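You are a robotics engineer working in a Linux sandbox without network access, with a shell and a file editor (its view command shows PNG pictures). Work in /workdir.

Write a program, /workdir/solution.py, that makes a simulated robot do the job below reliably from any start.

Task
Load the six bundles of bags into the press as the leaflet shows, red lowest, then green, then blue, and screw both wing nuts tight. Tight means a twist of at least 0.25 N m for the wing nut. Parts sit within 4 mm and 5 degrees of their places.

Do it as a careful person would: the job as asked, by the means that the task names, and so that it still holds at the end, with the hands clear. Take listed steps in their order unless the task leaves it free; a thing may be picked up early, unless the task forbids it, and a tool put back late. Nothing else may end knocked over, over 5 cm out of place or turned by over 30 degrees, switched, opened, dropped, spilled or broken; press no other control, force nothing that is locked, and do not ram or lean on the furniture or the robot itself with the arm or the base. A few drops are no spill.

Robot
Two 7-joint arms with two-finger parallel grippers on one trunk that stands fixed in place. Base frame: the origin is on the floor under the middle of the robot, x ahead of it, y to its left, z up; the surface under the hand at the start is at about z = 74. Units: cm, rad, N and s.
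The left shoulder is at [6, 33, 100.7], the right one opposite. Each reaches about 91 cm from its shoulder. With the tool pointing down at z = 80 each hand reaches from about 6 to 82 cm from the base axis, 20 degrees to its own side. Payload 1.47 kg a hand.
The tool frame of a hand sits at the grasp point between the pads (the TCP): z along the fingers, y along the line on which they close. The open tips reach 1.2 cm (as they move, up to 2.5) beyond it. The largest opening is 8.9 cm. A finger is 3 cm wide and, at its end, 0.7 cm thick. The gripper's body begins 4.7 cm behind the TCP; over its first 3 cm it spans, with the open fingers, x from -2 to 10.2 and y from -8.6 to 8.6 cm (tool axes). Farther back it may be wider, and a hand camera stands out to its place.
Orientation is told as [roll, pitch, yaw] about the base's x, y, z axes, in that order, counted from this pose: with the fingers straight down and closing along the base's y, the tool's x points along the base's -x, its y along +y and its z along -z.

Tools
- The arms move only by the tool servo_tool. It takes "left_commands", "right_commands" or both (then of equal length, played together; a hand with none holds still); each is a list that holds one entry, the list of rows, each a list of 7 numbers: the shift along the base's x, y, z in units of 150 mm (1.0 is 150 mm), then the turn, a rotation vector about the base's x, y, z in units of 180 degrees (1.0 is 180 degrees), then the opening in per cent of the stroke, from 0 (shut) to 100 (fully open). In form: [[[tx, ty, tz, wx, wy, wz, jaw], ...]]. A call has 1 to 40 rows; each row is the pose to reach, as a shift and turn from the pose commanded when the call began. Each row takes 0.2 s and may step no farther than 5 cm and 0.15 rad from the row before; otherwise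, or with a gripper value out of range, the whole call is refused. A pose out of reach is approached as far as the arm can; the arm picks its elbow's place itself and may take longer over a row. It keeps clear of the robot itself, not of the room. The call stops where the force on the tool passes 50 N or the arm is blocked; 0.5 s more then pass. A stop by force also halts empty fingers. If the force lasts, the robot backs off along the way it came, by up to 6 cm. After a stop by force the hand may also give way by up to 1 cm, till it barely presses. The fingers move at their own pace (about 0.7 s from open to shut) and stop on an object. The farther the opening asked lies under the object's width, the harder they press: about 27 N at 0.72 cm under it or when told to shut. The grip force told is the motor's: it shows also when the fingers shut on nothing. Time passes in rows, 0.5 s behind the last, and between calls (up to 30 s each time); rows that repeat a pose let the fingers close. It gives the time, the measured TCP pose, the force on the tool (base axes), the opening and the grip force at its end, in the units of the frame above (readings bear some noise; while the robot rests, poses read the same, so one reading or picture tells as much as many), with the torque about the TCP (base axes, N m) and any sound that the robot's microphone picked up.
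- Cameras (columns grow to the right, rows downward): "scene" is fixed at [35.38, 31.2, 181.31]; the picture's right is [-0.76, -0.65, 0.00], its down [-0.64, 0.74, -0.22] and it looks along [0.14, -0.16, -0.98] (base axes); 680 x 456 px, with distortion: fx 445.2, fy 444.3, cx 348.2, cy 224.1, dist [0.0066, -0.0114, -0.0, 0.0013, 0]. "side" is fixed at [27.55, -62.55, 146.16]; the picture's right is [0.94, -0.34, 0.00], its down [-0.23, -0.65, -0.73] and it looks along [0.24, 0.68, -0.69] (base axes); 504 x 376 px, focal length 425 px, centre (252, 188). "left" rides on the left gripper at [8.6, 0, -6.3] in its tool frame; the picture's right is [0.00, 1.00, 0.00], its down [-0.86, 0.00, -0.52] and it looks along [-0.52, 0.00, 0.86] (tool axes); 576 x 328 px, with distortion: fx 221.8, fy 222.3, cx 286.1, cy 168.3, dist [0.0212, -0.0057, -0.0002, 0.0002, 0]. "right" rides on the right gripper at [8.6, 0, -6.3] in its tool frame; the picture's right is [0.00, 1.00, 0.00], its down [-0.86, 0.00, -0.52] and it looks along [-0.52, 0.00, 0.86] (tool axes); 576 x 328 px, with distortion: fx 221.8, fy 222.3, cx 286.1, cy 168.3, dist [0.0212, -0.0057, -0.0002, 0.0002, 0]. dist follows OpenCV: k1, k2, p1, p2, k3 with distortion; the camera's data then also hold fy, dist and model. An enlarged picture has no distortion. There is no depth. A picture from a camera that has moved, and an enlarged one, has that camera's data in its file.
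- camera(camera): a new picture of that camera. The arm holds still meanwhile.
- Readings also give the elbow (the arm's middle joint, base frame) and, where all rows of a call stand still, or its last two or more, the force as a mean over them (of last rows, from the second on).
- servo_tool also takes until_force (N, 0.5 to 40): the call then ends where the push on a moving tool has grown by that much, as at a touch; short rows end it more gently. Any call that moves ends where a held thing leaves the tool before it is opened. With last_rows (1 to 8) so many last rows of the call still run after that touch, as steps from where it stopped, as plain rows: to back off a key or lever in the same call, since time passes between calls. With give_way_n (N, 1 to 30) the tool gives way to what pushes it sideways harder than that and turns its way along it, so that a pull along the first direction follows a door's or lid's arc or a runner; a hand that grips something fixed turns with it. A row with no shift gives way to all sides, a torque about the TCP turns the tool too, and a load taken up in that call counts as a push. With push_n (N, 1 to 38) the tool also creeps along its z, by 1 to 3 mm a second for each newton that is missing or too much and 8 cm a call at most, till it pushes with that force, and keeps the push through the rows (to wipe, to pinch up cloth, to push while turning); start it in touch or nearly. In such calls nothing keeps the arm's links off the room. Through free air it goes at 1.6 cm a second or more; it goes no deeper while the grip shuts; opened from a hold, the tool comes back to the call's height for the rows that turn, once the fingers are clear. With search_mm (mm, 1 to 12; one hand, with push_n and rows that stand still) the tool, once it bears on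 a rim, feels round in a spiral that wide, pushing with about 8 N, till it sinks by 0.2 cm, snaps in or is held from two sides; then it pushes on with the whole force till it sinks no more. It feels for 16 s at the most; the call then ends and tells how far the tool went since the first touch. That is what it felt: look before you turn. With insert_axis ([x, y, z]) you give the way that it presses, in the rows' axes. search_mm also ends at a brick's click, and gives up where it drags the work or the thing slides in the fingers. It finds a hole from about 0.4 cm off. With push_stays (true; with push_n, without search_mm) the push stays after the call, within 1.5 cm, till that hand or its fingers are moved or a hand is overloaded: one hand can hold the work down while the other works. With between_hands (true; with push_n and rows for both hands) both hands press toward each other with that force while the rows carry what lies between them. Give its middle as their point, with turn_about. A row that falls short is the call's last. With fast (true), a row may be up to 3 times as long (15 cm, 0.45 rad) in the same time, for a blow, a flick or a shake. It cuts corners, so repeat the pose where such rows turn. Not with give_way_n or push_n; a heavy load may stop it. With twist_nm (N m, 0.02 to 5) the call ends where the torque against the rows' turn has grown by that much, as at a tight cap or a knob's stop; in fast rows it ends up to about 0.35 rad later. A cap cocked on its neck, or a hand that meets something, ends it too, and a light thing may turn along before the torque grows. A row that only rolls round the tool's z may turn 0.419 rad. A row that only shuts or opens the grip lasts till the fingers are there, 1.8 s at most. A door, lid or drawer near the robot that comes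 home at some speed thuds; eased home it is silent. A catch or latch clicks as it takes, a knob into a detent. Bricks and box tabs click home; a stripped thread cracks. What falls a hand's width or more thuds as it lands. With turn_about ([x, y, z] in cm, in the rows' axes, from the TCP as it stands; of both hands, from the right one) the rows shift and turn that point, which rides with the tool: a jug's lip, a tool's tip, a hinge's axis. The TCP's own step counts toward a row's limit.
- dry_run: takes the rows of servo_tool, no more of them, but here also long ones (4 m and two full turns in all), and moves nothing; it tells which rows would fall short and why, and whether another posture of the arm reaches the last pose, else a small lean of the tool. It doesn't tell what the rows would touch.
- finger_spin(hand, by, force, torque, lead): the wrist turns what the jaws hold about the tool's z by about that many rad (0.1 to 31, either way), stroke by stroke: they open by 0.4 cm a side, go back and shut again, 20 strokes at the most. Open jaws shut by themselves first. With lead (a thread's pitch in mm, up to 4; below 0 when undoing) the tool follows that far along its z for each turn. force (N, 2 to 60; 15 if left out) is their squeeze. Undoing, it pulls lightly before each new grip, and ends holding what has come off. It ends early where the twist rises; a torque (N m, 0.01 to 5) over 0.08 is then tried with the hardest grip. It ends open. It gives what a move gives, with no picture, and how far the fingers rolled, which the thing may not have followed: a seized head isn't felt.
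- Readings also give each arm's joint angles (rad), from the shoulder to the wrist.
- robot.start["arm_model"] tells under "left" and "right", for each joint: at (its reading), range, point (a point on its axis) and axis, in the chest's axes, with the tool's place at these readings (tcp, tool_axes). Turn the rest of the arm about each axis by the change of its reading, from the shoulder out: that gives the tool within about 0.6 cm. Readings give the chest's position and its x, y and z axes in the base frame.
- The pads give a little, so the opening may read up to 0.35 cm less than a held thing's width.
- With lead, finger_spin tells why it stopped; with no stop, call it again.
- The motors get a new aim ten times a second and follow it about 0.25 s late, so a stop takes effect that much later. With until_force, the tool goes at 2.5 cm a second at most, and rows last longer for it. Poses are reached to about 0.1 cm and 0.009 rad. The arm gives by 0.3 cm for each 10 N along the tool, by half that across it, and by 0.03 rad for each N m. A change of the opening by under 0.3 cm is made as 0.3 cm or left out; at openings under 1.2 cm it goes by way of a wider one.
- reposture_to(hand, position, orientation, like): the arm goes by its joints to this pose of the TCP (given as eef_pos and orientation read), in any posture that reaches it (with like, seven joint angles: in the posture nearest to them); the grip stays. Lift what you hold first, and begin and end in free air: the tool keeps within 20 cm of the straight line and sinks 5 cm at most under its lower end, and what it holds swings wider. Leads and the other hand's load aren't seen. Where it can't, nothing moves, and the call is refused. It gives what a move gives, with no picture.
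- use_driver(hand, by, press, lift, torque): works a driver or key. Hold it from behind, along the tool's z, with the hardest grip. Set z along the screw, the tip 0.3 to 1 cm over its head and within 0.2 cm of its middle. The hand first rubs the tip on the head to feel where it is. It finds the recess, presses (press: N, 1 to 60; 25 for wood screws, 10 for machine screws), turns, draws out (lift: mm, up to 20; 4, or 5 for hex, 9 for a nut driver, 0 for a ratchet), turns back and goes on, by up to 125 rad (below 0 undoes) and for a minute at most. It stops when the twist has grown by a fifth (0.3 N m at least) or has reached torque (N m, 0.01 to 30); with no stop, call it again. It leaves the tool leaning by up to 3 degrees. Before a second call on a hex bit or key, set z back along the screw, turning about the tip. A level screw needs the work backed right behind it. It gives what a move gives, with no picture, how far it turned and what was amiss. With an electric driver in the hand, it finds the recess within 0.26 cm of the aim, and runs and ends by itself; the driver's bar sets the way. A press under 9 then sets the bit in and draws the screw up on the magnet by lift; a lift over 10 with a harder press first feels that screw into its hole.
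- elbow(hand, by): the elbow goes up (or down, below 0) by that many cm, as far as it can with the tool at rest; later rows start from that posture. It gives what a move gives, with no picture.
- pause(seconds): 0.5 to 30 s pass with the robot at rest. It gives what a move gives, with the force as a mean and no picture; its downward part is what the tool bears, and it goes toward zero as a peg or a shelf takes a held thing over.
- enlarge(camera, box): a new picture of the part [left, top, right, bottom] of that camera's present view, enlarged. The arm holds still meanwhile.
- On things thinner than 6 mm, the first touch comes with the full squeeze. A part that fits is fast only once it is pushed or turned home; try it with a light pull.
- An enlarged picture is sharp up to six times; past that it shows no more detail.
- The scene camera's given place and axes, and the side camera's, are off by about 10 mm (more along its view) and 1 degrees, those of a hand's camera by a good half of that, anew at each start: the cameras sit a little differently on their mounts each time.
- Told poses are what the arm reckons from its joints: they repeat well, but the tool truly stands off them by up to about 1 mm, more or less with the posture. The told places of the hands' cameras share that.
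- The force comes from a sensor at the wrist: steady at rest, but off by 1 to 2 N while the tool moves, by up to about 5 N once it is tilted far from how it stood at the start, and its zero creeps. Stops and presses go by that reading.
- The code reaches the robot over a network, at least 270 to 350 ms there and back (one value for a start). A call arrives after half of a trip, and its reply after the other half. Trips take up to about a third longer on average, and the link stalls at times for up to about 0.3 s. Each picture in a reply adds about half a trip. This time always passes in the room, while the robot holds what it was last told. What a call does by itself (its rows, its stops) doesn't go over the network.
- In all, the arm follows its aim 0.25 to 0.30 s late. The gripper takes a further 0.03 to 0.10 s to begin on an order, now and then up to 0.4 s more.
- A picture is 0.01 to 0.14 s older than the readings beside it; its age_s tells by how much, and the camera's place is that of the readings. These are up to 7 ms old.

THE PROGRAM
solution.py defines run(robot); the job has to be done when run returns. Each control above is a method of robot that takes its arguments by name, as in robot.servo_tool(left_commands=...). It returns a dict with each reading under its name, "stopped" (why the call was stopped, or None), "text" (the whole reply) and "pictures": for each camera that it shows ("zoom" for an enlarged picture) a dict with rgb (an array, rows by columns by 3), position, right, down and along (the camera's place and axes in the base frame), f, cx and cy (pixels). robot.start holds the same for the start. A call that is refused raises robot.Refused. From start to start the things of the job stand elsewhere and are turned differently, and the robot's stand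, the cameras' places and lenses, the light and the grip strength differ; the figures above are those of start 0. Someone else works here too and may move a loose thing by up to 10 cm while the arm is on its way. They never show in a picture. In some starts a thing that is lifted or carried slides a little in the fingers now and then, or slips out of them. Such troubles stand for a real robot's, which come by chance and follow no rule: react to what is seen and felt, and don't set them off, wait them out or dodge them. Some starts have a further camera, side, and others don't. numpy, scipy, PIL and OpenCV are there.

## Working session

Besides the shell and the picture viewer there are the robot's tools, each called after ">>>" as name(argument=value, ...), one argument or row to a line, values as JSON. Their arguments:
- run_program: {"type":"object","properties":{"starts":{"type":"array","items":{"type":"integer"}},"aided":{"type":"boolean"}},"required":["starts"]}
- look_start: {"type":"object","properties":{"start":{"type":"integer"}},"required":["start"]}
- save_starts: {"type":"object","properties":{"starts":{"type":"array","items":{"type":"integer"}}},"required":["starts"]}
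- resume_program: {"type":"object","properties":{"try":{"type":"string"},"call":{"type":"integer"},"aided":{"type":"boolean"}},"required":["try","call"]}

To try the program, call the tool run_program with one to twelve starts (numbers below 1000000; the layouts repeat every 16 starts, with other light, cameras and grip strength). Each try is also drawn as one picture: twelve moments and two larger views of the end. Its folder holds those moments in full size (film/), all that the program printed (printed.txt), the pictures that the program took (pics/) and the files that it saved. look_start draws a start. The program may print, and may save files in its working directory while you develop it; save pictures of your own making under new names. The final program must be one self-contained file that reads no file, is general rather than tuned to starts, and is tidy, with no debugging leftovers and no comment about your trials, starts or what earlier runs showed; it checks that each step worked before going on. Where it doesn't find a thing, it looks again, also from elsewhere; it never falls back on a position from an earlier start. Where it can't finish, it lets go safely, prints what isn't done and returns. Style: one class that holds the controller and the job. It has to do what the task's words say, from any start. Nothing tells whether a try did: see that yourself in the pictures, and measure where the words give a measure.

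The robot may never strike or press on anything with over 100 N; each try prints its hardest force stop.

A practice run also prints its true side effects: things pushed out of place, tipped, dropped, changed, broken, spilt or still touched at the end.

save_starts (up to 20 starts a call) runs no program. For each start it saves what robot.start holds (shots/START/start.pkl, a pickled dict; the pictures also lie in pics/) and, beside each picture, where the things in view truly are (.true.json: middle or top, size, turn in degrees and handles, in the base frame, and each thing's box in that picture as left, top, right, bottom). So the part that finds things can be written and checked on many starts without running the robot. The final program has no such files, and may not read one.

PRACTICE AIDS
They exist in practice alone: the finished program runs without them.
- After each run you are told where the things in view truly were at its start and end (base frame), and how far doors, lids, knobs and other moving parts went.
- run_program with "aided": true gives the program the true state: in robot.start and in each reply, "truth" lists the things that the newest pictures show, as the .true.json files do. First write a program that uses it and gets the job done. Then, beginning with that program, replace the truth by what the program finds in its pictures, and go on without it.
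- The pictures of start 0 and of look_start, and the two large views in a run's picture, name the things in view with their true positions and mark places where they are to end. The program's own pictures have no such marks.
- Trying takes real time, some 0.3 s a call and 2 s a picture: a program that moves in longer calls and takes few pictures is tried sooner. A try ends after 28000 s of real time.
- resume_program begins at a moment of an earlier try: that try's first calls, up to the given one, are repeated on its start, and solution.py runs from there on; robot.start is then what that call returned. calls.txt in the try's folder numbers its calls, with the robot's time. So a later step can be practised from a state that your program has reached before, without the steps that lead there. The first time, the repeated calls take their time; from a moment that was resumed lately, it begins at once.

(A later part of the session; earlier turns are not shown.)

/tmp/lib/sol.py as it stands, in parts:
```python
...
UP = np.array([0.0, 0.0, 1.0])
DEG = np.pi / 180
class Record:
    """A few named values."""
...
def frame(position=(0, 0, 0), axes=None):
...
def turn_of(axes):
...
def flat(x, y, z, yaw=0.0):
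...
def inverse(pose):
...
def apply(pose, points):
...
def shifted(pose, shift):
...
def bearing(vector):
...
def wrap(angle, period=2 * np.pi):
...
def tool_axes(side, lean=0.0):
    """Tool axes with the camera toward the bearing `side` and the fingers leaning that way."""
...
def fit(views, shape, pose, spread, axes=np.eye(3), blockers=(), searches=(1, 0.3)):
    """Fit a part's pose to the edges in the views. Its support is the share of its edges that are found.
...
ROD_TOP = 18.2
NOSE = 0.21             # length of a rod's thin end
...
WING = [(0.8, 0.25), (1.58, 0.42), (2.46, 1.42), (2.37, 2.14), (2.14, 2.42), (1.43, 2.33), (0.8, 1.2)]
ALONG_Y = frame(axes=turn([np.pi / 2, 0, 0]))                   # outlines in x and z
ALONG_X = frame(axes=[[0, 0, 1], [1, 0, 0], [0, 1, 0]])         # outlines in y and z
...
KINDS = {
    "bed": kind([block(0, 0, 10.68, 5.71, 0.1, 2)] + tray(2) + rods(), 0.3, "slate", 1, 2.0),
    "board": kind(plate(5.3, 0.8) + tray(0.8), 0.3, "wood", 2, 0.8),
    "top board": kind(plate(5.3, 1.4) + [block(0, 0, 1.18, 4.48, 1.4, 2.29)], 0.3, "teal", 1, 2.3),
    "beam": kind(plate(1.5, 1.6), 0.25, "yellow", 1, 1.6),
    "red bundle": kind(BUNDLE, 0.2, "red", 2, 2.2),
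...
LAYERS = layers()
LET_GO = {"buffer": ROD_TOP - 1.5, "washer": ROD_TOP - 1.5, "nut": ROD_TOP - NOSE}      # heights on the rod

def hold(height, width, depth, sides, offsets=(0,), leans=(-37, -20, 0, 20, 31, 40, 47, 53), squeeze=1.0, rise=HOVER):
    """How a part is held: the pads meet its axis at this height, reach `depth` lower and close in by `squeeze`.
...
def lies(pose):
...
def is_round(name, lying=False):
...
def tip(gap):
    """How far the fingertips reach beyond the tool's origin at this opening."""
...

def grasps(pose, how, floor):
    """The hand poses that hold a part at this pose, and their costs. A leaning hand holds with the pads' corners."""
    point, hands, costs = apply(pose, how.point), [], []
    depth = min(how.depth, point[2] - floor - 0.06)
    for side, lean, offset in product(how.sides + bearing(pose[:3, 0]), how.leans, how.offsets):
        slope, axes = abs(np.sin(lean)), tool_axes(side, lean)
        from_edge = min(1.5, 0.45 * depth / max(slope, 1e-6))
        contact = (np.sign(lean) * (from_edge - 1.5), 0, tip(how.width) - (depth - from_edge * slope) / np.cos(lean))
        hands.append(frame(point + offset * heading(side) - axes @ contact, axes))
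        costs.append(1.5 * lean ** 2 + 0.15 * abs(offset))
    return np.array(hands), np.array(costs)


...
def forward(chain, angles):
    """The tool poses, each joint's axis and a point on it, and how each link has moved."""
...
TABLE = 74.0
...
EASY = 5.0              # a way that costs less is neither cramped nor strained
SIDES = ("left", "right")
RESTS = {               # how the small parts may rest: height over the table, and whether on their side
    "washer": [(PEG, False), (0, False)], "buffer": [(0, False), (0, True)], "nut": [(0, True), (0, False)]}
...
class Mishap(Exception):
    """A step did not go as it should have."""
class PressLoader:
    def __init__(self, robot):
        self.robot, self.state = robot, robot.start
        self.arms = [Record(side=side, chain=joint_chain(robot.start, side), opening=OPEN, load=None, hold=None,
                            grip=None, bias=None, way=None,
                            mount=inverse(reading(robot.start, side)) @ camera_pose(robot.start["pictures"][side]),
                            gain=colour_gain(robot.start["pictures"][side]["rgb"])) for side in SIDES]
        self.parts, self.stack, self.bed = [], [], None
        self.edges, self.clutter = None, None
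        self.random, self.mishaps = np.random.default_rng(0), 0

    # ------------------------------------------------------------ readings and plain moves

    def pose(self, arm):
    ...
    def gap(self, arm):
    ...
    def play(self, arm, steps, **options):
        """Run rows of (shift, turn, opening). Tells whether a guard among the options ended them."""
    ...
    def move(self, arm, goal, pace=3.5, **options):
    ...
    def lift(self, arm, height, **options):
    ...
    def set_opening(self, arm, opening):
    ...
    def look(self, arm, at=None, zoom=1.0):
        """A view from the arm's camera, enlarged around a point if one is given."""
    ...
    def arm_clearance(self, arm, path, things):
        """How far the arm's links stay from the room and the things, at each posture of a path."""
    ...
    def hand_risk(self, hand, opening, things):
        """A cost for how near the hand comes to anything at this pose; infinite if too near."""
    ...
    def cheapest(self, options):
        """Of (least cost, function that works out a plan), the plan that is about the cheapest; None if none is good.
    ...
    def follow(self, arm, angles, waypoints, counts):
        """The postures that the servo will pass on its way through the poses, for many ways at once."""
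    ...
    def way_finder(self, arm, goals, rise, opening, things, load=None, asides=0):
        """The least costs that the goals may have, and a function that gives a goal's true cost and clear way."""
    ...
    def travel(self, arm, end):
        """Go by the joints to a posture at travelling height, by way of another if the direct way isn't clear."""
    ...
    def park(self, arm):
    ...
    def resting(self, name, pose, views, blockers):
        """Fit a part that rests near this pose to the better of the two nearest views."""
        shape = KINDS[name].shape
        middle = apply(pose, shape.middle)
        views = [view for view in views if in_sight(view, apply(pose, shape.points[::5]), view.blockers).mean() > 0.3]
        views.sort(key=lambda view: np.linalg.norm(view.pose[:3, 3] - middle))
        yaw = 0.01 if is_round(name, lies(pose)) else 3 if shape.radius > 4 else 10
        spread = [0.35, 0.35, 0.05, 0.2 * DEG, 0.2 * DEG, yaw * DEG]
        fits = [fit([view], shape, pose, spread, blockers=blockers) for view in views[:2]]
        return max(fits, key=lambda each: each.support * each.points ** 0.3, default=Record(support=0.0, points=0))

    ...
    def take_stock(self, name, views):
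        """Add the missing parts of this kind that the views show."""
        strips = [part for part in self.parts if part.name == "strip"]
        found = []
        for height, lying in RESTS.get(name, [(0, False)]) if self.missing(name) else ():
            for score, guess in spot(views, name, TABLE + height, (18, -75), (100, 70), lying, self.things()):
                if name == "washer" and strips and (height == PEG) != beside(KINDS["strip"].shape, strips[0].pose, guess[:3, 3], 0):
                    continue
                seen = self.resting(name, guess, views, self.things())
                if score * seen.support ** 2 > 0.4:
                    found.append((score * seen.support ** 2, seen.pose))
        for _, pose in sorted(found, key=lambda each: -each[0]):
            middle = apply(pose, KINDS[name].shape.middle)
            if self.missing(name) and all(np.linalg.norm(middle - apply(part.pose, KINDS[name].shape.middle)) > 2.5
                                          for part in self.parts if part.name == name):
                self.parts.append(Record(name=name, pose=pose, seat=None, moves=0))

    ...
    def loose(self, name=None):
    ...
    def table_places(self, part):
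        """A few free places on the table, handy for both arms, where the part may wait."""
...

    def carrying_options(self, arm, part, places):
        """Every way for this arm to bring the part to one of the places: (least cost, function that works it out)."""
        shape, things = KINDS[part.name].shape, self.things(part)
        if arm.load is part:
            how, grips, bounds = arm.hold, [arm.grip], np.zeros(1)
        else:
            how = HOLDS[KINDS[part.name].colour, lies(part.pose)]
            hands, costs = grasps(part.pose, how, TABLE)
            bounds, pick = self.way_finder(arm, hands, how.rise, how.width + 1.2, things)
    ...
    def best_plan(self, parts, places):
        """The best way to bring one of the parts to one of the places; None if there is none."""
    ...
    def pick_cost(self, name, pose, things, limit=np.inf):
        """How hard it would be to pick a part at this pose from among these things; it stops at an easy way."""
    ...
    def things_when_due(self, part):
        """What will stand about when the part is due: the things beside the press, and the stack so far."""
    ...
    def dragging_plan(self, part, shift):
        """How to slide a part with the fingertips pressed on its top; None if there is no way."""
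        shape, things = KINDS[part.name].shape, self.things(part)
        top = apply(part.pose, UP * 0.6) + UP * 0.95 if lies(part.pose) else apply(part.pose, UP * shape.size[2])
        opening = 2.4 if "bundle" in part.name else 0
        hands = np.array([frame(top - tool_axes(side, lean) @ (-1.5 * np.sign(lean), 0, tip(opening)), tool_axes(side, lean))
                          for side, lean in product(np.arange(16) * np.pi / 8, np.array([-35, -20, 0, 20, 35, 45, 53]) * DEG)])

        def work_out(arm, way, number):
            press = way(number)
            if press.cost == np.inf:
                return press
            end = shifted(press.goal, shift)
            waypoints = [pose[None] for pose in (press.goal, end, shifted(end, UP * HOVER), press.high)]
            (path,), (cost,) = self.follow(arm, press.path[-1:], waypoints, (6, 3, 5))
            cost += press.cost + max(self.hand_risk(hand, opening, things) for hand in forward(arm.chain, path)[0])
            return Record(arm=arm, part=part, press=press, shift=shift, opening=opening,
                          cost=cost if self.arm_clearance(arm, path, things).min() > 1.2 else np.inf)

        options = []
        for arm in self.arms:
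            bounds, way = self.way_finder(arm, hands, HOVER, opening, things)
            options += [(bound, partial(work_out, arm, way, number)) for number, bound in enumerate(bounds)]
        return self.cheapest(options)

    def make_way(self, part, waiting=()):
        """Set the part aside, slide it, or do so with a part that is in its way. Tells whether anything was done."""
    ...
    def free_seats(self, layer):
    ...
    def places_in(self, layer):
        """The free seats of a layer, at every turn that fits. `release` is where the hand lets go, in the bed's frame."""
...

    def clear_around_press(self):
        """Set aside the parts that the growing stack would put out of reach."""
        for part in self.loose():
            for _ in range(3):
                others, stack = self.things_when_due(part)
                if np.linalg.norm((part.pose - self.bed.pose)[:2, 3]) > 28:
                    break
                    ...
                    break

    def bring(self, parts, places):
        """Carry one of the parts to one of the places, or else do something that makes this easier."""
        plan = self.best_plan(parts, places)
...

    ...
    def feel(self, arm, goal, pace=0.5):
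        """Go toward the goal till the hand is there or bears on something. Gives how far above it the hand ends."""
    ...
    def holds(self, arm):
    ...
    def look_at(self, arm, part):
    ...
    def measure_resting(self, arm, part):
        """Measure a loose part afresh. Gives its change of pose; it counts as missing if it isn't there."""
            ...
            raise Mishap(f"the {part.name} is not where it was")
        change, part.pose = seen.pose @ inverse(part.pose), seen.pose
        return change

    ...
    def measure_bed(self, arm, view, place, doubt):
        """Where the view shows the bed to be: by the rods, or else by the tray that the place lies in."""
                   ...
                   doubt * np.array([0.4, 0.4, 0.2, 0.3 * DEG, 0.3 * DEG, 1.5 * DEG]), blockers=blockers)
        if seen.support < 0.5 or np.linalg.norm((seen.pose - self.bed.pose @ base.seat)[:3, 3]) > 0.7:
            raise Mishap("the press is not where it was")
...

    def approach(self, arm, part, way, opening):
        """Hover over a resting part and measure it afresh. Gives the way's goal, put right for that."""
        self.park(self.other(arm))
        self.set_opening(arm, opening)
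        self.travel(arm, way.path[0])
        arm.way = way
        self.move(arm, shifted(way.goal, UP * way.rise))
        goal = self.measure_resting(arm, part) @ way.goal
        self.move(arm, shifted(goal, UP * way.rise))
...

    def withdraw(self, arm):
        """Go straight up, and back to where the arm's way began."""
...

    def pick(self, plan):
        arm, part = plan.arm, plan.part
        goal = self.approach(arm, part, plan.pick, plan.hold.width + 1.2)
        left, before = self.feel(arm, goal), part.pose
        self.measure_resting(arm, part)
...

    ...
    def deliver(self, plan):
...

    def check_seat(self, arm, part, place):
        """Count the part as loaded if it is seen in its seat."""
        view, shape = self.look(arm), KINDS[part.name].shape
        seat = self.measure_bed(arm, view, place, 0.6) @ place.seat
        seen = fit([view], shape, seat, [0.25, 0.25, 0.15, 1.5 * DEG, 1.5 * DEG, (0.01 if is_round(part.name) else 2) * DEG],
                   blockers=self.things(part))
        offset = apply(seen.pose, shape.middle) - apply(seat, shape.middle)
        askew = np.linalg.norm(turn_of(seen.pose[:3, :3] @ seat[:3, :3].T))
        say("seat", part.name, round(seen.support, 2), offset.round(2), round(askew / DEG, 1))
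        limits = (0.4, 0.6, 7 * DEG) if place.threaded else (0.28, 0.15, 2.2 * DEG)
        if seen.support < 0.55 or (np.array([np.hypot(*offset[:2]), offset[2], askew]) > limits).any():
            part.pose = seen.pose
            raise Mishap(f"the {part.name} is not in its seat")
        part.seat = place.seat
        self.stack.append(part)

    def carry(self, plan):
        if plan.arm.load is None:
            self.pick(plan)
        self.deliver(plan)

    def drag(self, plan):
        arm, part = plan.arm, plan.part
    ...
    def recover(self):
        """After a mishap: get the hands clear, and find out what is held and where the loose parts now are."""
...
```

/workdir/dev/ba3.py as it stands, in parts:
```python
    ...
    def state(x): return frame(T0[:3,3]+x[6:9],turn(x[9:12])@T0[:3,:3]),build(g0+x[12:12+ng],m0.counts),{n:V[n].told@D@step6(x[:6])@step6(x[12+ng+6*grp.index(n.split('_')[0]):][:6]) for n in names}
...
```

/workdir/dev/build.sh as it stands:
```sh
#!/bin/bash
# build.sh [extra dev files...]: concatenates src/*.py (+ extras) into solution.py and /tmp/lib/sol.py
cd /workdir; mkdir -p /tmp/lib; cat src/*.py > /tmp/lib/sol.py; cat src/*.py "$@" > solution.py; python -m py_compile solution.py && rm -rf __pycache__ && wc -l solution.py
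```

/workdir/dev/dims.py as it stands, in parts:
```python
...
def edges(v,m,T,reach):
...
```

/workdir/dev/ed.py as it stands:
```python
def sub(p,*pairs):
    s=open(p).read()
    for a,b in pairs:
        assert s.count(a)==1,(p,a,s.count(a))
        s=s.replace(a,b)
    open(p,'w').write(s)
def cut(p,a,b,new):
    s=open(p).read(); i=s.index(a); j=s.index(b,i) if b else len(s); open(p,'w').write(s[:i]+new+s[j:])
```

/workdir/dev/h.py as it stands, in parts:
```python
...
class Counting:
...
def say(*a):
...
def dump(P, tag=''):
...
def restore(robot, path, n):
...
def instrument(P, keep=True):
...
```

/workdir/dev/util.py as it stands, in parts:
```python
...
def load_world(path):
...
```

```bash
cd /workdir; cat > /tmp/e1.py <<'EOF'
from ed import *
sub('src/b_parts.py',
 ('"nut": ROD_TOP - NOSE}      # heights on the rod', '"nut": ROD_TOP - 0.95}      # heights on the rod'),
 ('''def grasps(pose, how, floor):''', '''def fingertips_on(point, axes, opening):
    """The hand pose at which the lowest part of the fingertips is at this point."""
    return frame(point - axes @ (-1.5 * np.sign(axes[2, 0].round(1)), 0, tip(opening)), axes)


def grasps(pose, how, floor):'''))
sub('src/f_plan.py',
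 ('''        hands = np.array([frame(top - tool_axes(side, lean) @ (-1.5 * np.sign(lean), 0, tip(opening)), tool_axes(side, lean))
''', '''        hands = np.array([fingertips_on(top, tool_axes(side, lean), opening)
'''))
cut('src/f_plan.py', '    def clear_around_press', '    def bring', '')
sub('src/e_base.py',
 ('''        """Fit a part that rests near this pose to the better of the two nearest views."""''',
  '''        """Fit a part that rests near this pose to the better of the two nearest views.

        A nut on its side may have rolled onto a wing; the pose is then told as if its wings were level.
        """'''),
 ('''        fits = [fit([view], shape, pose, spread, blockers=blockers) for view in views[:2]]
''', '''        fits = []
        for view, roll in product(views[:2], (0, -WING_DOWN, WING_DOWN) if name == "nut" and lies(pose) else (0,)):
            seen = fit([view], shape, pose @ flat(0, 0, 0, roll), spread, blockers=blockers)
            fits.append(Record(pose=seen.pose @ flat(0, 0, 0, -roll), support=seen.support, points=seen.points, rolled=roll != 0))
'''),
 ('''self.parts.append(Record(name=name, pose=pose, seat=None, moves=0))''', '''self.parts.append(Record(name=name, pose=pose, seat=None, moves=0, rolled=False))'''),
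 ('''        self.random, self.mishaps = np.random.default_rng(0), 0
''', '''        self.random, self.mishaps = np.random.default_rng(0), 0
        self.visits = 0
'''))
sub('src/b_parts.py', ('''ALONG_Y = frame(''', '''WING_DOWN = 18 * DEG    # how far a nut on its side can roll
ALONG_Y = frame('''))
sub('src/g_carry.py',
 ('''        change, part.pose = seen.pose @ inverse(part.pose), seen.pose
''', '''        change, part.pose, part.rolled = seen.pose @ inverse(part.pose), seen.pose, seen.rolled
'''),
 ('''        if seen.support < 0.5 or np.linalg.norm((seen''', '''        if doubt == 1 and seen.points < 150:
            return self.bed.pose
        if seen.support < 0.5 or np.linalg.norm((seen'''),
 ('''    def pick(self, plan):
        arm, part = plan.arm, plan.part
        goal = self.approach(arm, part, plan.pick, plan.hold.width + 1.2)
''', '''    def level_wings(self, arm, nut, goal):
        """Roll a lying nut level with a fingertip on each wing. Gives the goal, put right for where it then lies."""
        hover, opening = self.pose(arm), arm.opening
        self.set_opening(arm, 3.0)
        wings = fingertips_on(apply(nut.pose, UP * 1.4) + UP * 0.22, goal[:3, :3], 3.0)
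        self.feel(arm, shifted(wings, UP * 1.2))
        self.feel(arm, wings, pace=0.12)
        self.lift(arm, 1, pace=0.25)
        self.move(arm, hover)
        self.set_opening(arm, opening)
        return self.measure_resting(arm, nut) @ goal

    def pick(self, plan):
        arm, part = plan.arm, plan.part
        goal = self.approach(arm, part, plan.pick, plan.hold.width + 1.2)
        if part.rolled:
            goal = self.level_wings(arm, part, goal)
'''))
cut('src/g_carry.py', '    def check_seat', '    def carry', '''    def check_seat(self, arm, part, place):
        """Count the part as loaded if it is seen in its seat. The beam may rock, and the rings with it."""
        view, shape = self.look(arm), KINDS[part.name].shape
        bed = self.measure_bed(arm, view, place, 0.6)
        seat = bed @ (place.release if part.name == "nut" else place.seat)
        rocking = part.name in LET_GO
        seen = fit([view], shape, seat, [0.25, 0.25, 0.4 if rocking else 0.15, 1.5 * DEG, 1.5 * DEG,
                                         (0.01 if is_round(part.name) else 8 if rocking else 2) * DEG], blockers=self.things(part))
        offset = apply(seen.pose, shape.middle) - apply(seat, shape.middle)
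        change = turn_of(seen.pose[:3, :3] @ seat[:3, :3].T)
        askew = np.linalg.norm(change[:2] if rocking else change)
        say("seat", part.name, round(seen.support, 2), seen.points, offset.round(2), round(askew / DEG, 1))
        limits = (0.4, 0.95 if rocking else 0.6, 7 * DEG) if place.threaded else (0.28, 0.15, 2.2 * DEG)
        part.pose = self.bed.pose @ inverse(bed) @ seen.pose
        if seen.support < 0.55:
            self.parts.remove(part)
        if seen.support < 0.55 or (np.array([np.hypot(*offset[:2]), offset[2], askew]) > limits).any():
            raise Mishap(f"the {part.name} is not in its seat")
        part.seat = place.seat
        self.stack.append(part)

''')
EOF
PYTHONPATH=dev python /tmp/e1.py
cat > src/h_nuts.py <<'EOF'

    # ------------------------------------------------------------ turning the wing nuts

    def way_to_nut(self, nut):
        """The arm that can best turn a nut on its rod, with its way down to it."""
        place, things, options = (self.bed.pose @ nut.seat)[:3, 3] + UP * OVER_NUT, self.things(nut), []

        def work_out(arm, side):
            hands = [frame(place, tool_axes(side - roll))[None] for roll in (0, -2.2, 0, 1.7)]
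            way = self.way_finder(arm, hands[0], 5.5, AROUND_WINGS, things)[1](0)
            if way.cost == np.inf:
                return way
            (path,), (cost,) = self.follow(arm, way.path[-1:], hands, (8, 8, 6))
            room = self.arm_clearance(arm, path, things).min()
            cost += max(self.hand_risk(hand, AROUND_WINGS, things) for hand in forward(arm.chain, path[8::2])[0])
            return Record(arm=arm, way=way, cost=way.cost + cost + 0.5 * max(0, 4 - room) if room > 1.2 else np.inf)

        for arm, aside in product(self.arms, (0, 0.4, -0.4)):
            options.append((abs(aside), partial(work_out, arm, bearing(place - arm.chain.points[0]) + aside)))
        plan = self.cheapest(options)
        if not plan:
            raise Mishap("there is no way to reach a wing nut")
        return plan.arm, plan.way

    def measure_nut(self, arm, nut):
        """See how high a nut is on its rod and which way its wings point."""
        view, best = self.look_at(arm, nut), Record(support=0.0)
        for yaw in np.array([0, 30, -30, 60, -60, 90]) * DEG:
            seen = fit([view], KINDS["nut"].shape, nut.pose @ flat(0, 0, 0, yaw), [0.15, 0.15, 0.2, DEG, DEG, 12 * DEG],
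                       blockers=self.things(nut))
            best = max(best, seen, key=lambda each: each.support)
            if best.support > 0.8:
                break
        if best.support < 0.6:
            raise Mishap("a wing nut can't be made out on its rod")
        nut.pose = flat(*best.pose[:3, 3], bearing(best.pose[:3, 0]))

    def rolled(self, arm):
        """How far the hand has rolled clockwise from the middle of its range."""
        return wrap(bearing(arm.way.goal[:3, 0]) - bearing(self.pose(arm)[:3, 0]))

    def roll_to(self, arm, roll, pace, **options):
        angle = roll - self.rolled(arm)
        count = min(38, int(abs(angle) / pace) + 1)
        shares = np.r_[np.arange(1, count + 1) / count, 1]
        return self.play(arm, [(np.zeros(3), -UP * angle * share, arm.opening) for share in shares], **options)

    def straddle(self, arm, nut):
        """Bring the open fingers to either side of the nut's hub, rolled back for a stroke."""
        wings = wrap(bearing(arm.way.goal[:3, 0]) - bearing(nut.pose[:3, 0]) + 0.6, np.pi) - 0.6
        self.roll_to(arm, wings, 0.35)
        self.measure_nut(arm, nut)
        side = bearing(self.pose(arm)[:3, 0])
        side += wrap(bearing(nut.pose[:3, 0]) - side, np.pi)
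        if self.feel(arm, frame(nut.pose[:3, 3] + UP * OVER_NUT, tool_axes(side))) > 0.3:
            raise Mishap("the fingers don't fit around a wing nut")

    def stroke(self, arm, nut):
        """Turn the nut as far as the wrist goes, or till it is tight. Gives the angle, and whether it is tight."""
        grip, begin, unloaded = inverse(self.pose(arm)) @ nut.pose, self.rolled(arm), self.twist(arm)
        try:
            self.set_opening(arm, 0.9)
            if not 1.5 < self.gap(arm) < 2.3:
                raise Mishap("the fingers don't hold a wing nut by its hub")
            stopped = self.roll_to(arm, np.pi / 2, 0.1, push_n=2.5, twist_nm=0.4 * TIGHT)
            say("twist", round(self.twist(arm) - unloaded, 3), "at", round(self.rolled(arm) - begin, 2), stopped)
            while stopped and self.twist(arm) - unloaded < 0.92 * TIGHT and self.rolled(arm) < np.pi / 2 + 0.1:
                before = self.rolled(arm)
                self.roll_to(arm, min(before + 0.8, np.pi / 2 + 0.15), 0.025, push_n=2.5,
                             twist_nm=max(0.04, TIGHT - self.twist(arm) + unloaded))
                say("twist", round(self.twist(arm) - unloaded, 3), "at", round(self.rolled(arm) - begin, 2), self.state["stopped"])
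                stopped = self.rolled(arm) > before + 0.03
            return self.rolled(arm) - begin, self.twist(arm) - unloaded >= 0.92 * TIGHT
        finally:
            nut.pose = self.pose(arm) @ grip
            self.set_opening(arm, AROUND_WINGS)

    def twist(self, arm):
        return self.state[f"{arm.side}_ft_torque"][2]

    def screw(self, nut):
        """Run a nut down to its seat, or a turn farther if it is there. Gives the angle, and whether it is tight."""
        arm, way = self.way_to_nut(nut)
        self.descend(arm, way, AROUND_WINGS)
        self.measure_nut(arm, nut)
        total, tight, top = 0.0, False, nut.pose[2, 3]
        for _ in range(18):
            self.straddle(arm, nut)
            height = nut.pose[2, 3] - TABLE - nut.seat[2, 3]
            say("nut height", round(height, 2), "turned", round(total, 2))
            if total > 5 and height < 0.03:
                break
            angle, tight = self.stroke(arm, nut)
            total += angle
            if tight:
                break
        self.withdraw(arm)
        if total > 25 and top - nut.pose[2, 3] < 0.2:
            raise Mishap("a wing nut does not run down its rod")
        return total, tight
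EOF
cat > src/i_job.py <<'EOF'

    # ------------------------------------------------------------ the job

    def held(self):
        return [arm.load for arm in self.arms if arm.load]

    def set_down(self, part):
        plan = self.best_plan([part], self.table_places(part))
        if not plan:
            raise Mishap(f"there is no place to put the {part.name}")
        self.deliver(plan)

    def clear_around_press(self):
        """Set aside a part that the growing stack would put out of reach. Tells whether there was none."""
        for part in self.held():
            self.set_down(part)
        for part in self.loose():
            if np.linalg.norm((part.pose - self.bed.pose)[:2, 3]) < 28 and part.moves < 2:
                others, stack = self.things_when_due(part)
                effort = self.pick_cost(part.name, part.pose, others + stack)
                if effort >= EASY and effort > self.pick_cost(part.name, part.pose, others) + 0.5 and self.make_way(part):
                    return False
        return True

    def advance(self, layer):
        """Take one step toward filling the layer. Tells whether it is full."""
        held, places = self.held(), self.places_in(layer)
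        if held:
            plan = places and held[0].name == layer.name and self.best_plan(held, places)
            self.deliver(plan) if plan else self.set_down(held[0])
        elif places and not self.loose(layer.name):
            raise Mishap(f"a {layer.name} is missing")
        elif places:
            self.bring(self.loose(layer.name), places)
        return not self.free_seats(layer)

    def tighten(self):
        """Work on the wing nuts by turns, which keeps the beam level. Tells whether both are tight."""
        nuts = [part for part in self.stack if part.name == "nut"]
        nut, other = nuts[::-1] if self.visits % 2 == 0 else nuts
        angle, nut.tight = self.screw(nut)
        self.visits += 1
        say("visit", round(angle, 2), nut.tight)
        return nut.tight and other.tight and angle < 0.7

    def persist(self, step, tries):
        """Repeat a step till it tells that its work is done, getting over mishaps on the way."""
        trouble, self.mishaps = None, 0
        for _ in range(tries):
            if self.state["time_s"] > PATIENCE:
                raise Mishap("it takes too long")
            try:
                if trouble and self.clutter is not None:
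                    self.recover()
                trouble = None
                if step():
                    return
            except Mishap as mishap:
                print(f"Trouble: {mishap}.")
                say("MISHAP", mishap)
                trouble, self.mishaps = mishap, self.mishaps + 1
                if self.mishaps > 8:
                    break
        raise trouble or Mishap("nothing that was tried has helped")

    def leave(self):
        """Put down what is held, and take the hands away from the work."""
        for arm in self.arms:
            with suppress(Mishap):
                self.withdraw(arm)
                if self.holds(arm):
                    self.set_down(arm.load)
            with suppress(Mishap):
                if self.holds(arm):
                    above = self.pose(arm)
                    self.move(arm, shifted(above, UP * (TABLE - above[2, 3])), pace=0.8, until_force=2.5)
                    self.set_opening(arm, arm.hold.width + 0.6)
                    self.move(arm, above)
            arm.load = None
            with suppress(Mishap):
                self.park(arm)

    def run(self):
        steps = [("finding the parts", self.survey, 3), ("making room around the press", self.clear_around_press, 16),
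                 *((f"loading the {layer.name} layer", partial(self.advance, layer), 22) for layer in LAYERS),
                 ("tightening the wing nuts", self.tighten, 16)]
        for number, (_, step, tries) in enumerate(steps):
            try:
                self.persist(step, tries)
            except Mishap as mishap:
                if step != self.clear_around_press:
                    print(f"Giving up, as {mishap}. Not done: {', '.join(name for name, *_ in steps[number:])}.")
                    break
        else:
            print("The press is loaded and both wing nuts are tight.")
        self.leave()


def run(robot):
    PressLoader(robot).run()
EOF
cat > /tmp/e2.py <<'EOF'
from ed import *
sub('src/g_carry.py',
 ('''    def approach(self, arm, part, way, opening):
        """Hover over a resting part and measure it afresh. Gives the way's goal, put right for that."""
        self.park(self.other(arm))
        self.set_opening(arm, opening)
        self.travel(arm, way.path[0])
        arm.way = way
        self.move(arm, shifted(way.goal, UP * way.rise))
''', '''    def descend(self, arm, way, opening):
        """Take the empty hand along a way till it hovers over the goal."""
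        self.park(self.other(arm))
        self.set_opening(arm, opening)
        self.travel(arm, way.path[0])
        arm.way = way
        self.move(arm, shifted(way.goal, UP * way.rise))

    def approach(self, arm, part, way, opening):
        """Hover over a resting part and measure it afresh. Gives the way's goal, put right for that."""
        self.descend(arm, way, opening)
'''))
sub('src/e_base.py',
 ('''moves=0, rolled=False))''', '''moves=0, rolled=False, tight=False))'''),
 ('''SIDES = ("left", "right")
''', '''TIGHT = 0.38            # the twist to which the wing nuts are screwed
OVER_NUT = tip(1.9) + 0.35      # from a nut's foot up to the hand that turns it
AROUND_WINGS = 5.8      # the opening that passes a nut's wings
PATIENCE = 6000.0       # seconds
SIDES = ("left", "right")
'''))
EOF
PYTHONPATH=dev python /tmp/e2.py
cat > dev/f1.py <<'EOF'

def run(robot):
    P = PressLoader(Counting(robot, robot.start, 0)); P.robot.limit = 1150
    for name in ('survey', 'clear_around_press', 'advance', 'tighten', 'recover'):
        def wrapped(*a, plain=getattr(P, name), name=name):
            r = plain(*a); dump(P, name + ' ' + ' '.join(x.name for x in a))
            if name == 'survey': instrument(P)
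            return r
        setattr(P, name, wrapped)
    try: P.run()
    except Exception:
        say(traceback.format_exc()); print(traceback.format_exc()[-400:])
    print('calls', P.robot.n, 'time', P.state['time_s'])
EOF
dev/build.sh dev/h.py dev/f1.py; cat dev/util.py dev/p7.py dev/fake.py; python -m pyflakes /tmp/lib/sol.py 2>&1 | head
```

```text
1859 solution.py
import sys,pickle,glob,json,time
sys.path.insert(0,'/tmp/lib')
from sol import *
np.set_printoptions(precision=3,suppress=True,linewidth=170)
def mkv(pic,D=np.eye(4)):
    img=pic['rgb']; fy=pic.get('fy',pic['f'])
    if pic.get('dist') is not None:
        K=np.array([[pic['f'],0,pic['cx']-.5],[0,fy,pic['cy']-.5],[0,0,1]])
        mx,my=cv2.initUndistortRectifyMap(K,np.array(pic['dist'],float),None,K,img.shape[1::-1],cv2.CV_32FC1)
        img=cv2.remap(img,mx,my,cv2.INTER_CUBIC,borderMode=cv2.BORDER_REPLICATE)
    told=frame(pic['position'],Rotation.from_matrix(np.c_[pic['right'],pic['down'],pic['along']]).as_matrix())
    return Record(rgb=img,focal=np.array([pic['f'],fy]),centre=np.array([pic['cx'],pic['cy']])-.5,told=told,pose=told@D,blockers=[])
def draw(v,items,sc=1,blockers=()):
    im=cv2.resize(v.rgb[:,:,::-1],None,fx=sc,fy=sc,interpolation=cv2.INTER_CUBIC).copy()
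    for m,T in items:
        for u in (outline_in_view(v,m,T,np.eye(3),blockers).pixels+.5)*sc:
            im[max(0,int(u[1]-.5)):int(u[1]+1.5),max(0,int(u[0]-.5)):int(u[0]+1.5)]=(255,0,255)
    return im
def grid(ims,cols):
    H=max(i.shape[0] for i in ims); W=max(i.shape[1] for i in ims)
    M=np.zeros(((len(ims)+cols-1)//cols*H,cols*W,3),np.uint8)
    for k,i in enumerate(ims): M[k//cols*H:k//cols*H+i.shape[0],k%cols*W:k%cols*W+i.shape[1]]=i
    return M
def ps(T): return f'{T[:3,3]} {np.degrees(Rotation.from_matrix(T[:3,:3]).as_euler("xyz")).round(2)}'
def p6(T): return f'{T[:3,3]} {np.degrees(turn_of(T[:3,:3])).round(2)}'
NAMES={'press bed':'bed','press board':'board','top board':'top board','press beam':'beam','red banded bundle':'red bundle','green banded bundle':'green bundle','blue banded bundle':'blue bundle','rubber buffer':'buffer','washer':'washer','wing nut':'nut'}
import types
def convert(x, to, memo):
    if id(x) in memo: return memo[id(x)]
    if isinstance(x, (Record, types.SimpleNamespace)):
        y = memo[id(x)] = to(); vars(y).update({k: convert(v, to, memo) for k, v in vars(x).items()}); return y
    if type(x) in (list, tuple): return type(x)(convert(v, to, memo) for v in x)
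    if type(x) is dict: return {k: convert(v, to, memo) for k, v in x.items()}
    return x
def save(obj, path): pickle.dump(convert(obj, types.SimpleNamespace, {}), open(path, 'wb'))
def load(path): return convert(pickle.load(open(path, 'rb')), Record, {})
def load_world(path):
    D=load(path)
    P=PressLoader.__new__(PressLoader); P.__dict__.update(D['world']); P.robot=Record(start=D.get('start')); P.random,P.mishaps=np.random.default_rng(0),0; P.clutter=P.clutter.astype(float); [vars(p).setdefault('moves',0) for p in P.parts]
    return P,D
def top(P,sc=3.6,extra=()):
    H=(P.clutter<0).sum(2)
    im=cv2.applyColorMap(np.clip(H*5,0,255).astype(np.uint8),cv2.COLORMAP_JET); im[H==0]=255
    im=cv2.resize(im[::-1,::-1],None,fx=sc,fy=sc,interpolation=cv2.INTER_NEAREST).copy()
    px=lambda p: np.c_[(ROOM_HIGH[1]-.5-p[:,1])*sc,(ROOM_HIGH[0]-.5-p[:,0])*sc].astype(np.int32)
    col=dict(slate=(120,100,80),wood=(100,170,220),teal=(150,150,0),yellow=(0,210,230),red=(0,0,255),green=(0,170,0),blue=(255,0,0),black=(0,0,0),white=(160,160,160),brass=(0,110,170))
    for p in P.parts:
        for h in KINDS[p.name].shape.hulls: cv2.fillConvexPoly(im,cv2.convexHull(px(apply(p.pose,h))),col[KINDS[p.name].colour])
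    for sh,T in extra:
        for h in sh.hulls: cv2.polylines(im,[cv2.convexHull(px(apply(T,h)))],True,(255,0,255))
    for e in P.edges:
        n=e[:3]; t=np.cross(UP,n); a=px(np.array([n*e[3]-200*t,n*e[3]+200*t])); cv2.line(im,tuple(map(int,a[0])),tuple(map(int,a[1])),(0,0,0))
    return im[:,int(20*sc):]
def remask(P,views):
    out=[]
    for k,v in enumerate(views):
        arm=P.arms[getattr(v,'arm',int(k>=len(views)//2))]
        w=make_view(dict(rgb=v.rgb,f=v.focal[0],fy=v.focal[1],cx=v.centre[0]+.5,cy=v.centre[1]+.5),v.pose,arm.gain,v.blockers); out.append(w)
    return out
from util import *
f=lambda h: np.degrees(np.arctan2(h[2,0],-h[2,2]))
for st in sys.argv[1:]:
    P,D=load_world(f'/tmp/stacked_{st}.pkl'); out=st
    for n in P.loose('nut'):
        t=time.time(); pl=P.best_plan([n],P.places_in(LAYERS[-1]))
        out+=f" | {n.pose[:2,3].round()} "+(f"{pl.arm.side[0]}{pl.cost:.1f} pick {pl.pick.cost:.1f}/{f(pl.pick.goal):.0f} put {pl.put.cost:.1f}/{f(pl.put.goal):.0f}" if pl else 'none')+f' {time.time()-t:.0f}s'
    print(out,flush=True)
from util import *
class Fake:
    """kinematics-only robot for offline planning tests"""
    class Refused(Exception): pass
    def __init__(s,start,state=None):
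        s.start=start; s.st={k:v for k,v in (state or start).items() if k!='pictures'}; s.ch={k:joint_chain(start,k) for k in SIDES}; s.log=[]
    def put(s,side,q):
        T=forward(s.ch[side],q[None])[0][0]; s.st[side+'_joint angles']=list(q); s.st[side+'_eef_pos']=list(T[:3,3]); s.st[side+'_orientation']=list(Rotation.from_matrix(T[:3,:3]@HAND_DOWN).as_euler('xyz'))
        s.st['stopped']=None; return dict(s.st)
    def reposture_to(s,hand,position,orientation,like):
        s.log.append((hand,np.array(s.st[hand+'_joint angles']),np.array(like))); return s.put(hand,np.array(like))
python3.13: No module named pyflakes
```

```bash
cd /workdir/dev; ls /tmp/stacked_* | wc -l; cat > p8.py <<'EOF'
from util import *
for st in sys.argv[1:]:
    P,D=load_world(f'/tmp/stacked_{st}.pkl'); out=st+f' bed {P.bed.pose[:2,3].round()} wall {P.edges[1,3]:.0f}'
    nuts=[]
    for n,seat in zip(P.loose('nut'),LAYERS[-1].seats):
        n.seat=seat; n.pose=P.bed.pose@seat; P.stack.append(n); nuts.append(n)
    for n in nuts:
        t=time.time()
        try:
            arm,way=P.way_to_nut(n); out+=f" | {n.pose[:2,3].round()} {arm.side} {way.cost:.1f} q {way.path[-1].round(1)} {time.time()-t:.1f}s"
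        except Mishap as e: out+=f' | {n.pose[:2,3].round()} NONE'
    print(out,flush=True)
EOF
export OMP_NUM_THREADS=1; python p8.py 0 1 2 3 4 5 6 7 & python p8.py 8 9 10 11 12 13 14 15; wait
```

```text
15
8 bed [64. 13.] wall 58 | [64.  4.] left 0.4 q [0.5 0.7 0.  1.2 0.  1.3 0. ] 0.1s | [64. 22.] left 0.0 q [ 0.2  0.4 -0.   1.6  0.   1.1  0. ] 0.1s
0 bed [63. 11.] wall 53 | [64.  2.] left 0.8 q [ 0.5  0.7  0.   1.1 -0.   1.3  0.4] 0.3s | [63. 20.] left 0.0 q [ 0.2  0.4 -0.   1.6 -0.   1.1 -0. ] 0.1s
9 bed [61.  4.] wall 48 | [61. -4.] right 0.1 q [0.5 0.5 0.  1.4 0.  1.2 0. ] 0.2s | [61. 13.] left 0.0 q [ 0.3  0.4 -0.   1.6 -0.   1.1 -0. ] 0.1s
1 bed [65.  4.] wall 48 | [65. -5.] right 0.4 q [ 0.5  0.7  0.   1.2  0.   1.3 -0. ] 0.1s | [65. 13.] left 0.1 q [ 0.3  0.5  0.   1.4 -0.   1.2  0. ] 0.1s
10 bed [63.  3.] wall 48 | [64. -6.] right 0.2 q [0.4 0.6 0.  1.3 0.  1.2 0. ] 0.1s | [63. 12.] left 0.0 q [ 0.4  0.5 -0.   1.5  0.   1.2 -0. ] 0.1s
2 bed [64. 16.] wall 58 | [63.  7.] left 0.2 q [ 0.4  0.6 -0.   1.4 -0.   1.2  0. ] 0.1s | [65. 24.] left 0.0 q [ 0.1  0.5  0.   1.5 -0.   1.2  0. ] 0.1s
11 bed [63.  4.] wall 48 | [64. -5.] right 0.2 q [ 0.5  0.6 -0.   1.2  0.   1.3  0. ] 0.1s | [63. 13.] left 0.0 q [ 0.3  0.5  0.   1.5  0.   1.2 -0. ] 0.1s
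3 bed [64.  1.] wall 48 | [64. -8.] right 0.2 q [ 0.4  0.6 -0.   1.3  0.   1.2 -0. ] 0.1s | [65. 10.] left 0.2 q [ 0.4  0.6 -0.   1.3  0.   1.2 -0. ] 0.1s
4 bed [61.  3.] wall 48 | [60. -6.] right 0.0 q [ 0.5  0.5  0.   1.5  0.   1.2 -0. ] 0.2s | [62. 12.] left 0.0 q [ 0.4  0.5  0.   1.5 -0.   1.1  0. ] 0.1s
12 bed [64.  9.] wall 53 | [65. -0.] left 1.5 q [ 0.5  0.8 -0.   1.   0.   1.4 -0.4] 0.5s | [64. 18.] left 0.0 q [0.3 0.5 0.  1.5 0.  1.2 0. ] 0.1s
5 bed [62.  4.] wall 48 | [62. -5.] right 0.2 q [ 0.5  0.6  0.   1.4 -0.   1.2 -0. ] 0.1s | [62. 12.] left 0.0 q [ 0.4  0.5 -0.   1.5 -0.   1.2  0. ] 0.1s
13 bed [63.  4.] wall 49 | [63. -4.] right 0.2 q [ 0.5  0.6 -0.   1.3  0.   1.2 -0. ] 0.1s | [64. 13.] left 0.0 q [ 0.3  0.5  0.   1.5 -0.   1.2 -0. ] 0.1s
14 bed [61. 16.] wall 57 | [60.  7.] left 0.0 q [ 0.5  0.5  0.   1.5  0.   1.1 -0. ] 0.1s | [62. 25.] left 0.0 q [ 0.2  0.3  0.   1.7  0.   1.1 -0. ] 0.1s
6 bed [64.  6.] wall 49 | [64. -3.] right 0.6 q [ 0.5  0.7 -0.   1.2  0.   1.3 -0.4] 0.3s | [64. 14.] left 0.0 q [ 0.3  0.5  0.   1.4  0.   1.2 -0. ] 0.1s
7 bed [65.  4.] wall 49 | [64. -5.] right 0.4 q [ 0.5  0.7  0.   1.2  0.   1.3 -0. ] 0.1s | [65. 13.] left 0.2 q [ 0.3  0.6 -0.   1.4 -0.   1.2  0. ] 0.1sTraceback (most recent call last):
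  File "/workdir/dev/p8.py", line 3, in <module>
    P,D=load_world(f'/tmp/stacked_{st}.pkl'); out=st+f' bed {P.bed.pose[:2,3].round()} wall {P.edges[1,3]:.0f}'
        ~~~~~~~~~~^^^^^^^^^^^^^^^^^^^^^^^^^^
  File "/workdir/dev/util.py", line 38, in load_world
    D=load(path)
  File "/workdir/dev/util.py", line 36, in load
    def load(path): return convert(pickle.load(open(path, 'rb')), Record, {})
                                               ~~~~^^^^^^^^^^^^
FileNotFoundError: [Errno 2] No such file or directory: '/tmp/stacked_15.pkl'
```

```bash
cd /workdir; cat > dev/n3.py <<'EOF'

def run(robot):
    P = restore(robot, '/workdir/runs/018_start1/w0062.pkl', 62); P.robot.limit = 220; P.visits = 0; instrument(P)
    for p in P.parts: p.rolled = p.tight = False; p.moves = 0
    try:
        nut = max(P.loose('nut'), key=lambda p: p.pose[2, 3]); other = min(P.loose('nut'), key=lambda p: p.pose[2, 3])
        nut.seat = LAYERS[-1].seats[1]; P.stack.append(nut)
        print(P.screw(nut)); dump(P, 'screwed')
        plan = P.best_plan([other], P.places_in(LAYERS[-1])); arm = plan.arm
        goal = P.approach(arm, other, plan.pick, 0); hover = P.pose(arm)
        wing = fingertips_on(apply(other.pose, (2.0, 0, 1.6)), goal[:3, :3], 0)
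        P.feel(arm, shifted(wing, UP * 1.5)); P.feel(arm, shifted(wing, -UP * 0.45), 0.15); P.lift(arm, 1.5, pace=0.3); P.move(arm, hover)
        P.set_opening(arm, 6); P.look_at(arm, other); P.withdraw(arm); dump(P, 'rolled')
        P.carry(plan); dump(P, 'placed')
        P.leave()
    except Exception:
        say(traceback.format_exc()); print(traceback.format_exc()[-400:])
EOF
dev/build.sh dev/h.py dev/n3.py; grep -n "" runs/018_start1/calls.txt | sed -n 60,66p
```

```text
1863 solution.py
60:60 172.2 s servo_tool
61:61 172.7 s enlarge
62:62 174.8 s servo_tool
63:63 177.8 s reposture_to
64:64 180.1 s reposture_to
65:65 181.7 s servo_tool
66:66 184.9 s reposture_to
```

>>> resume_program(
  try="018_start1",
  call=62,
  aided=true,
)

```text
start 1: the program ran to its end; ended at 407 s after 99 calls; force stops 0; side effects: prs nut0 is still touched; picture: runs/019_start1/film.png
truly, at the start (base frame, cm): press bed middle [64.5, 4.2, 83.1], turned -90.0 degrees; red banded bundle middle [62.0, 36.4, 75.1], turned -85.0 degrees; red banded bundle middle [84.5, -28.6, 75.1], turned 66.0 degrees; press board middle [42.2, 35.5, 74.8], turned 129.0 degrees; green banded bundle middle [74.7, 8.0, 75.1], turned -178.0 degrees; green banded bundle middle [64.5, 26.4, 75.1], turned -8.0 degrees; press board middle [37.5, -16.9, 74.8], turned -48.0 degrees; blue banded bundle middle [63.2, 44.2, 75.1], turned 90.0 degrees; blue banded bundle middle [63.2, -34.2, 75.1], turned -96.0 degrees; top board middle [42.7, 14.1, 75.1], turned 12.0 degrees; press beam middle [74.1, 28.3, 74.8], turned -89.0 degrees; rubber buffer middle [47.5, 0.2, 74.9], turned 123.0 degrees; rubber buffer middle [62.3, -21.2, 74.9], turned 19.0 degrees; washer middle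 [74.9, -10.3, 75.9], turned -91.0 degrees; washer middle [74.7, -16.3, 75.9], turned -91.0 degrees; wing nut middle [54.7, -10.6, 74.9], turned 112.0 degrees
truly, at the end (base frame, cm): press bed middle [64.5, 4.2, 83.1], turned -90.0 degrees; red banded bundle middle [62.0, 36.4, 75.1], turned -85.0 degrees; red banded bundle middle [84.5, -28.6, 75.1], turned 66.0 degrees; press board middle [42.2, 35.5, 74.8], turned 129.0 degrees; green banded bundle middle [74.7, 8.0, 75.1], turned -178.0 degrees; green banded bundle middle [64.5, 26.4, 75.1], turned -8.0 degrees; press board middle [37.5, -16.9, 74.8], turned -48.0 degrees; blue banded bundle middle [63.2, 44.2, 75.1], turned 90.0 degrees; blue banded bundle middle [63.2, -34.2, 75.1], turned -96.0 degrees; top board middle [42.7, 14.1, 75.1], turned 12.0 degrees; press beam middle [74.1, 28.3, 74.8], turned -89.0 degrees; rubber buffer middle [47.5, 0.2, 74.9], turned 123.0 degrees; rubber buffer middle [62.3, -21.2, 74.9], turned 19.0 degrees; washer middle [74.9, -10.3, 75.9], turned -91.0 degrees; washer middle [74.7, -16.3, 75.9], turned -91.0 degrees; wing nut middle [55.1, -11.3, 74.9], turned 112.0 degrees
(np.float64(29.386667764616277), False)
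1860, in run
    P.carry(plan); dump(P, 'placed')
    ~~~~~~~^^^^^^
  File "solution.py", line 1537, in carry
    self.pick(plan)
    ~~~~~~~~~^^^^^^
  File "solution.py", line 1457, in pick
    self.check_hold(arm)
    ~~~~~~~~~~~~~~~^^^^^
  File "solution.py", line 1362, in check_hold
    raise Mishap(f"the {arm.load.name} is not in the fingers")
<run_path>.Mishap: the nut is not in the fingers
```

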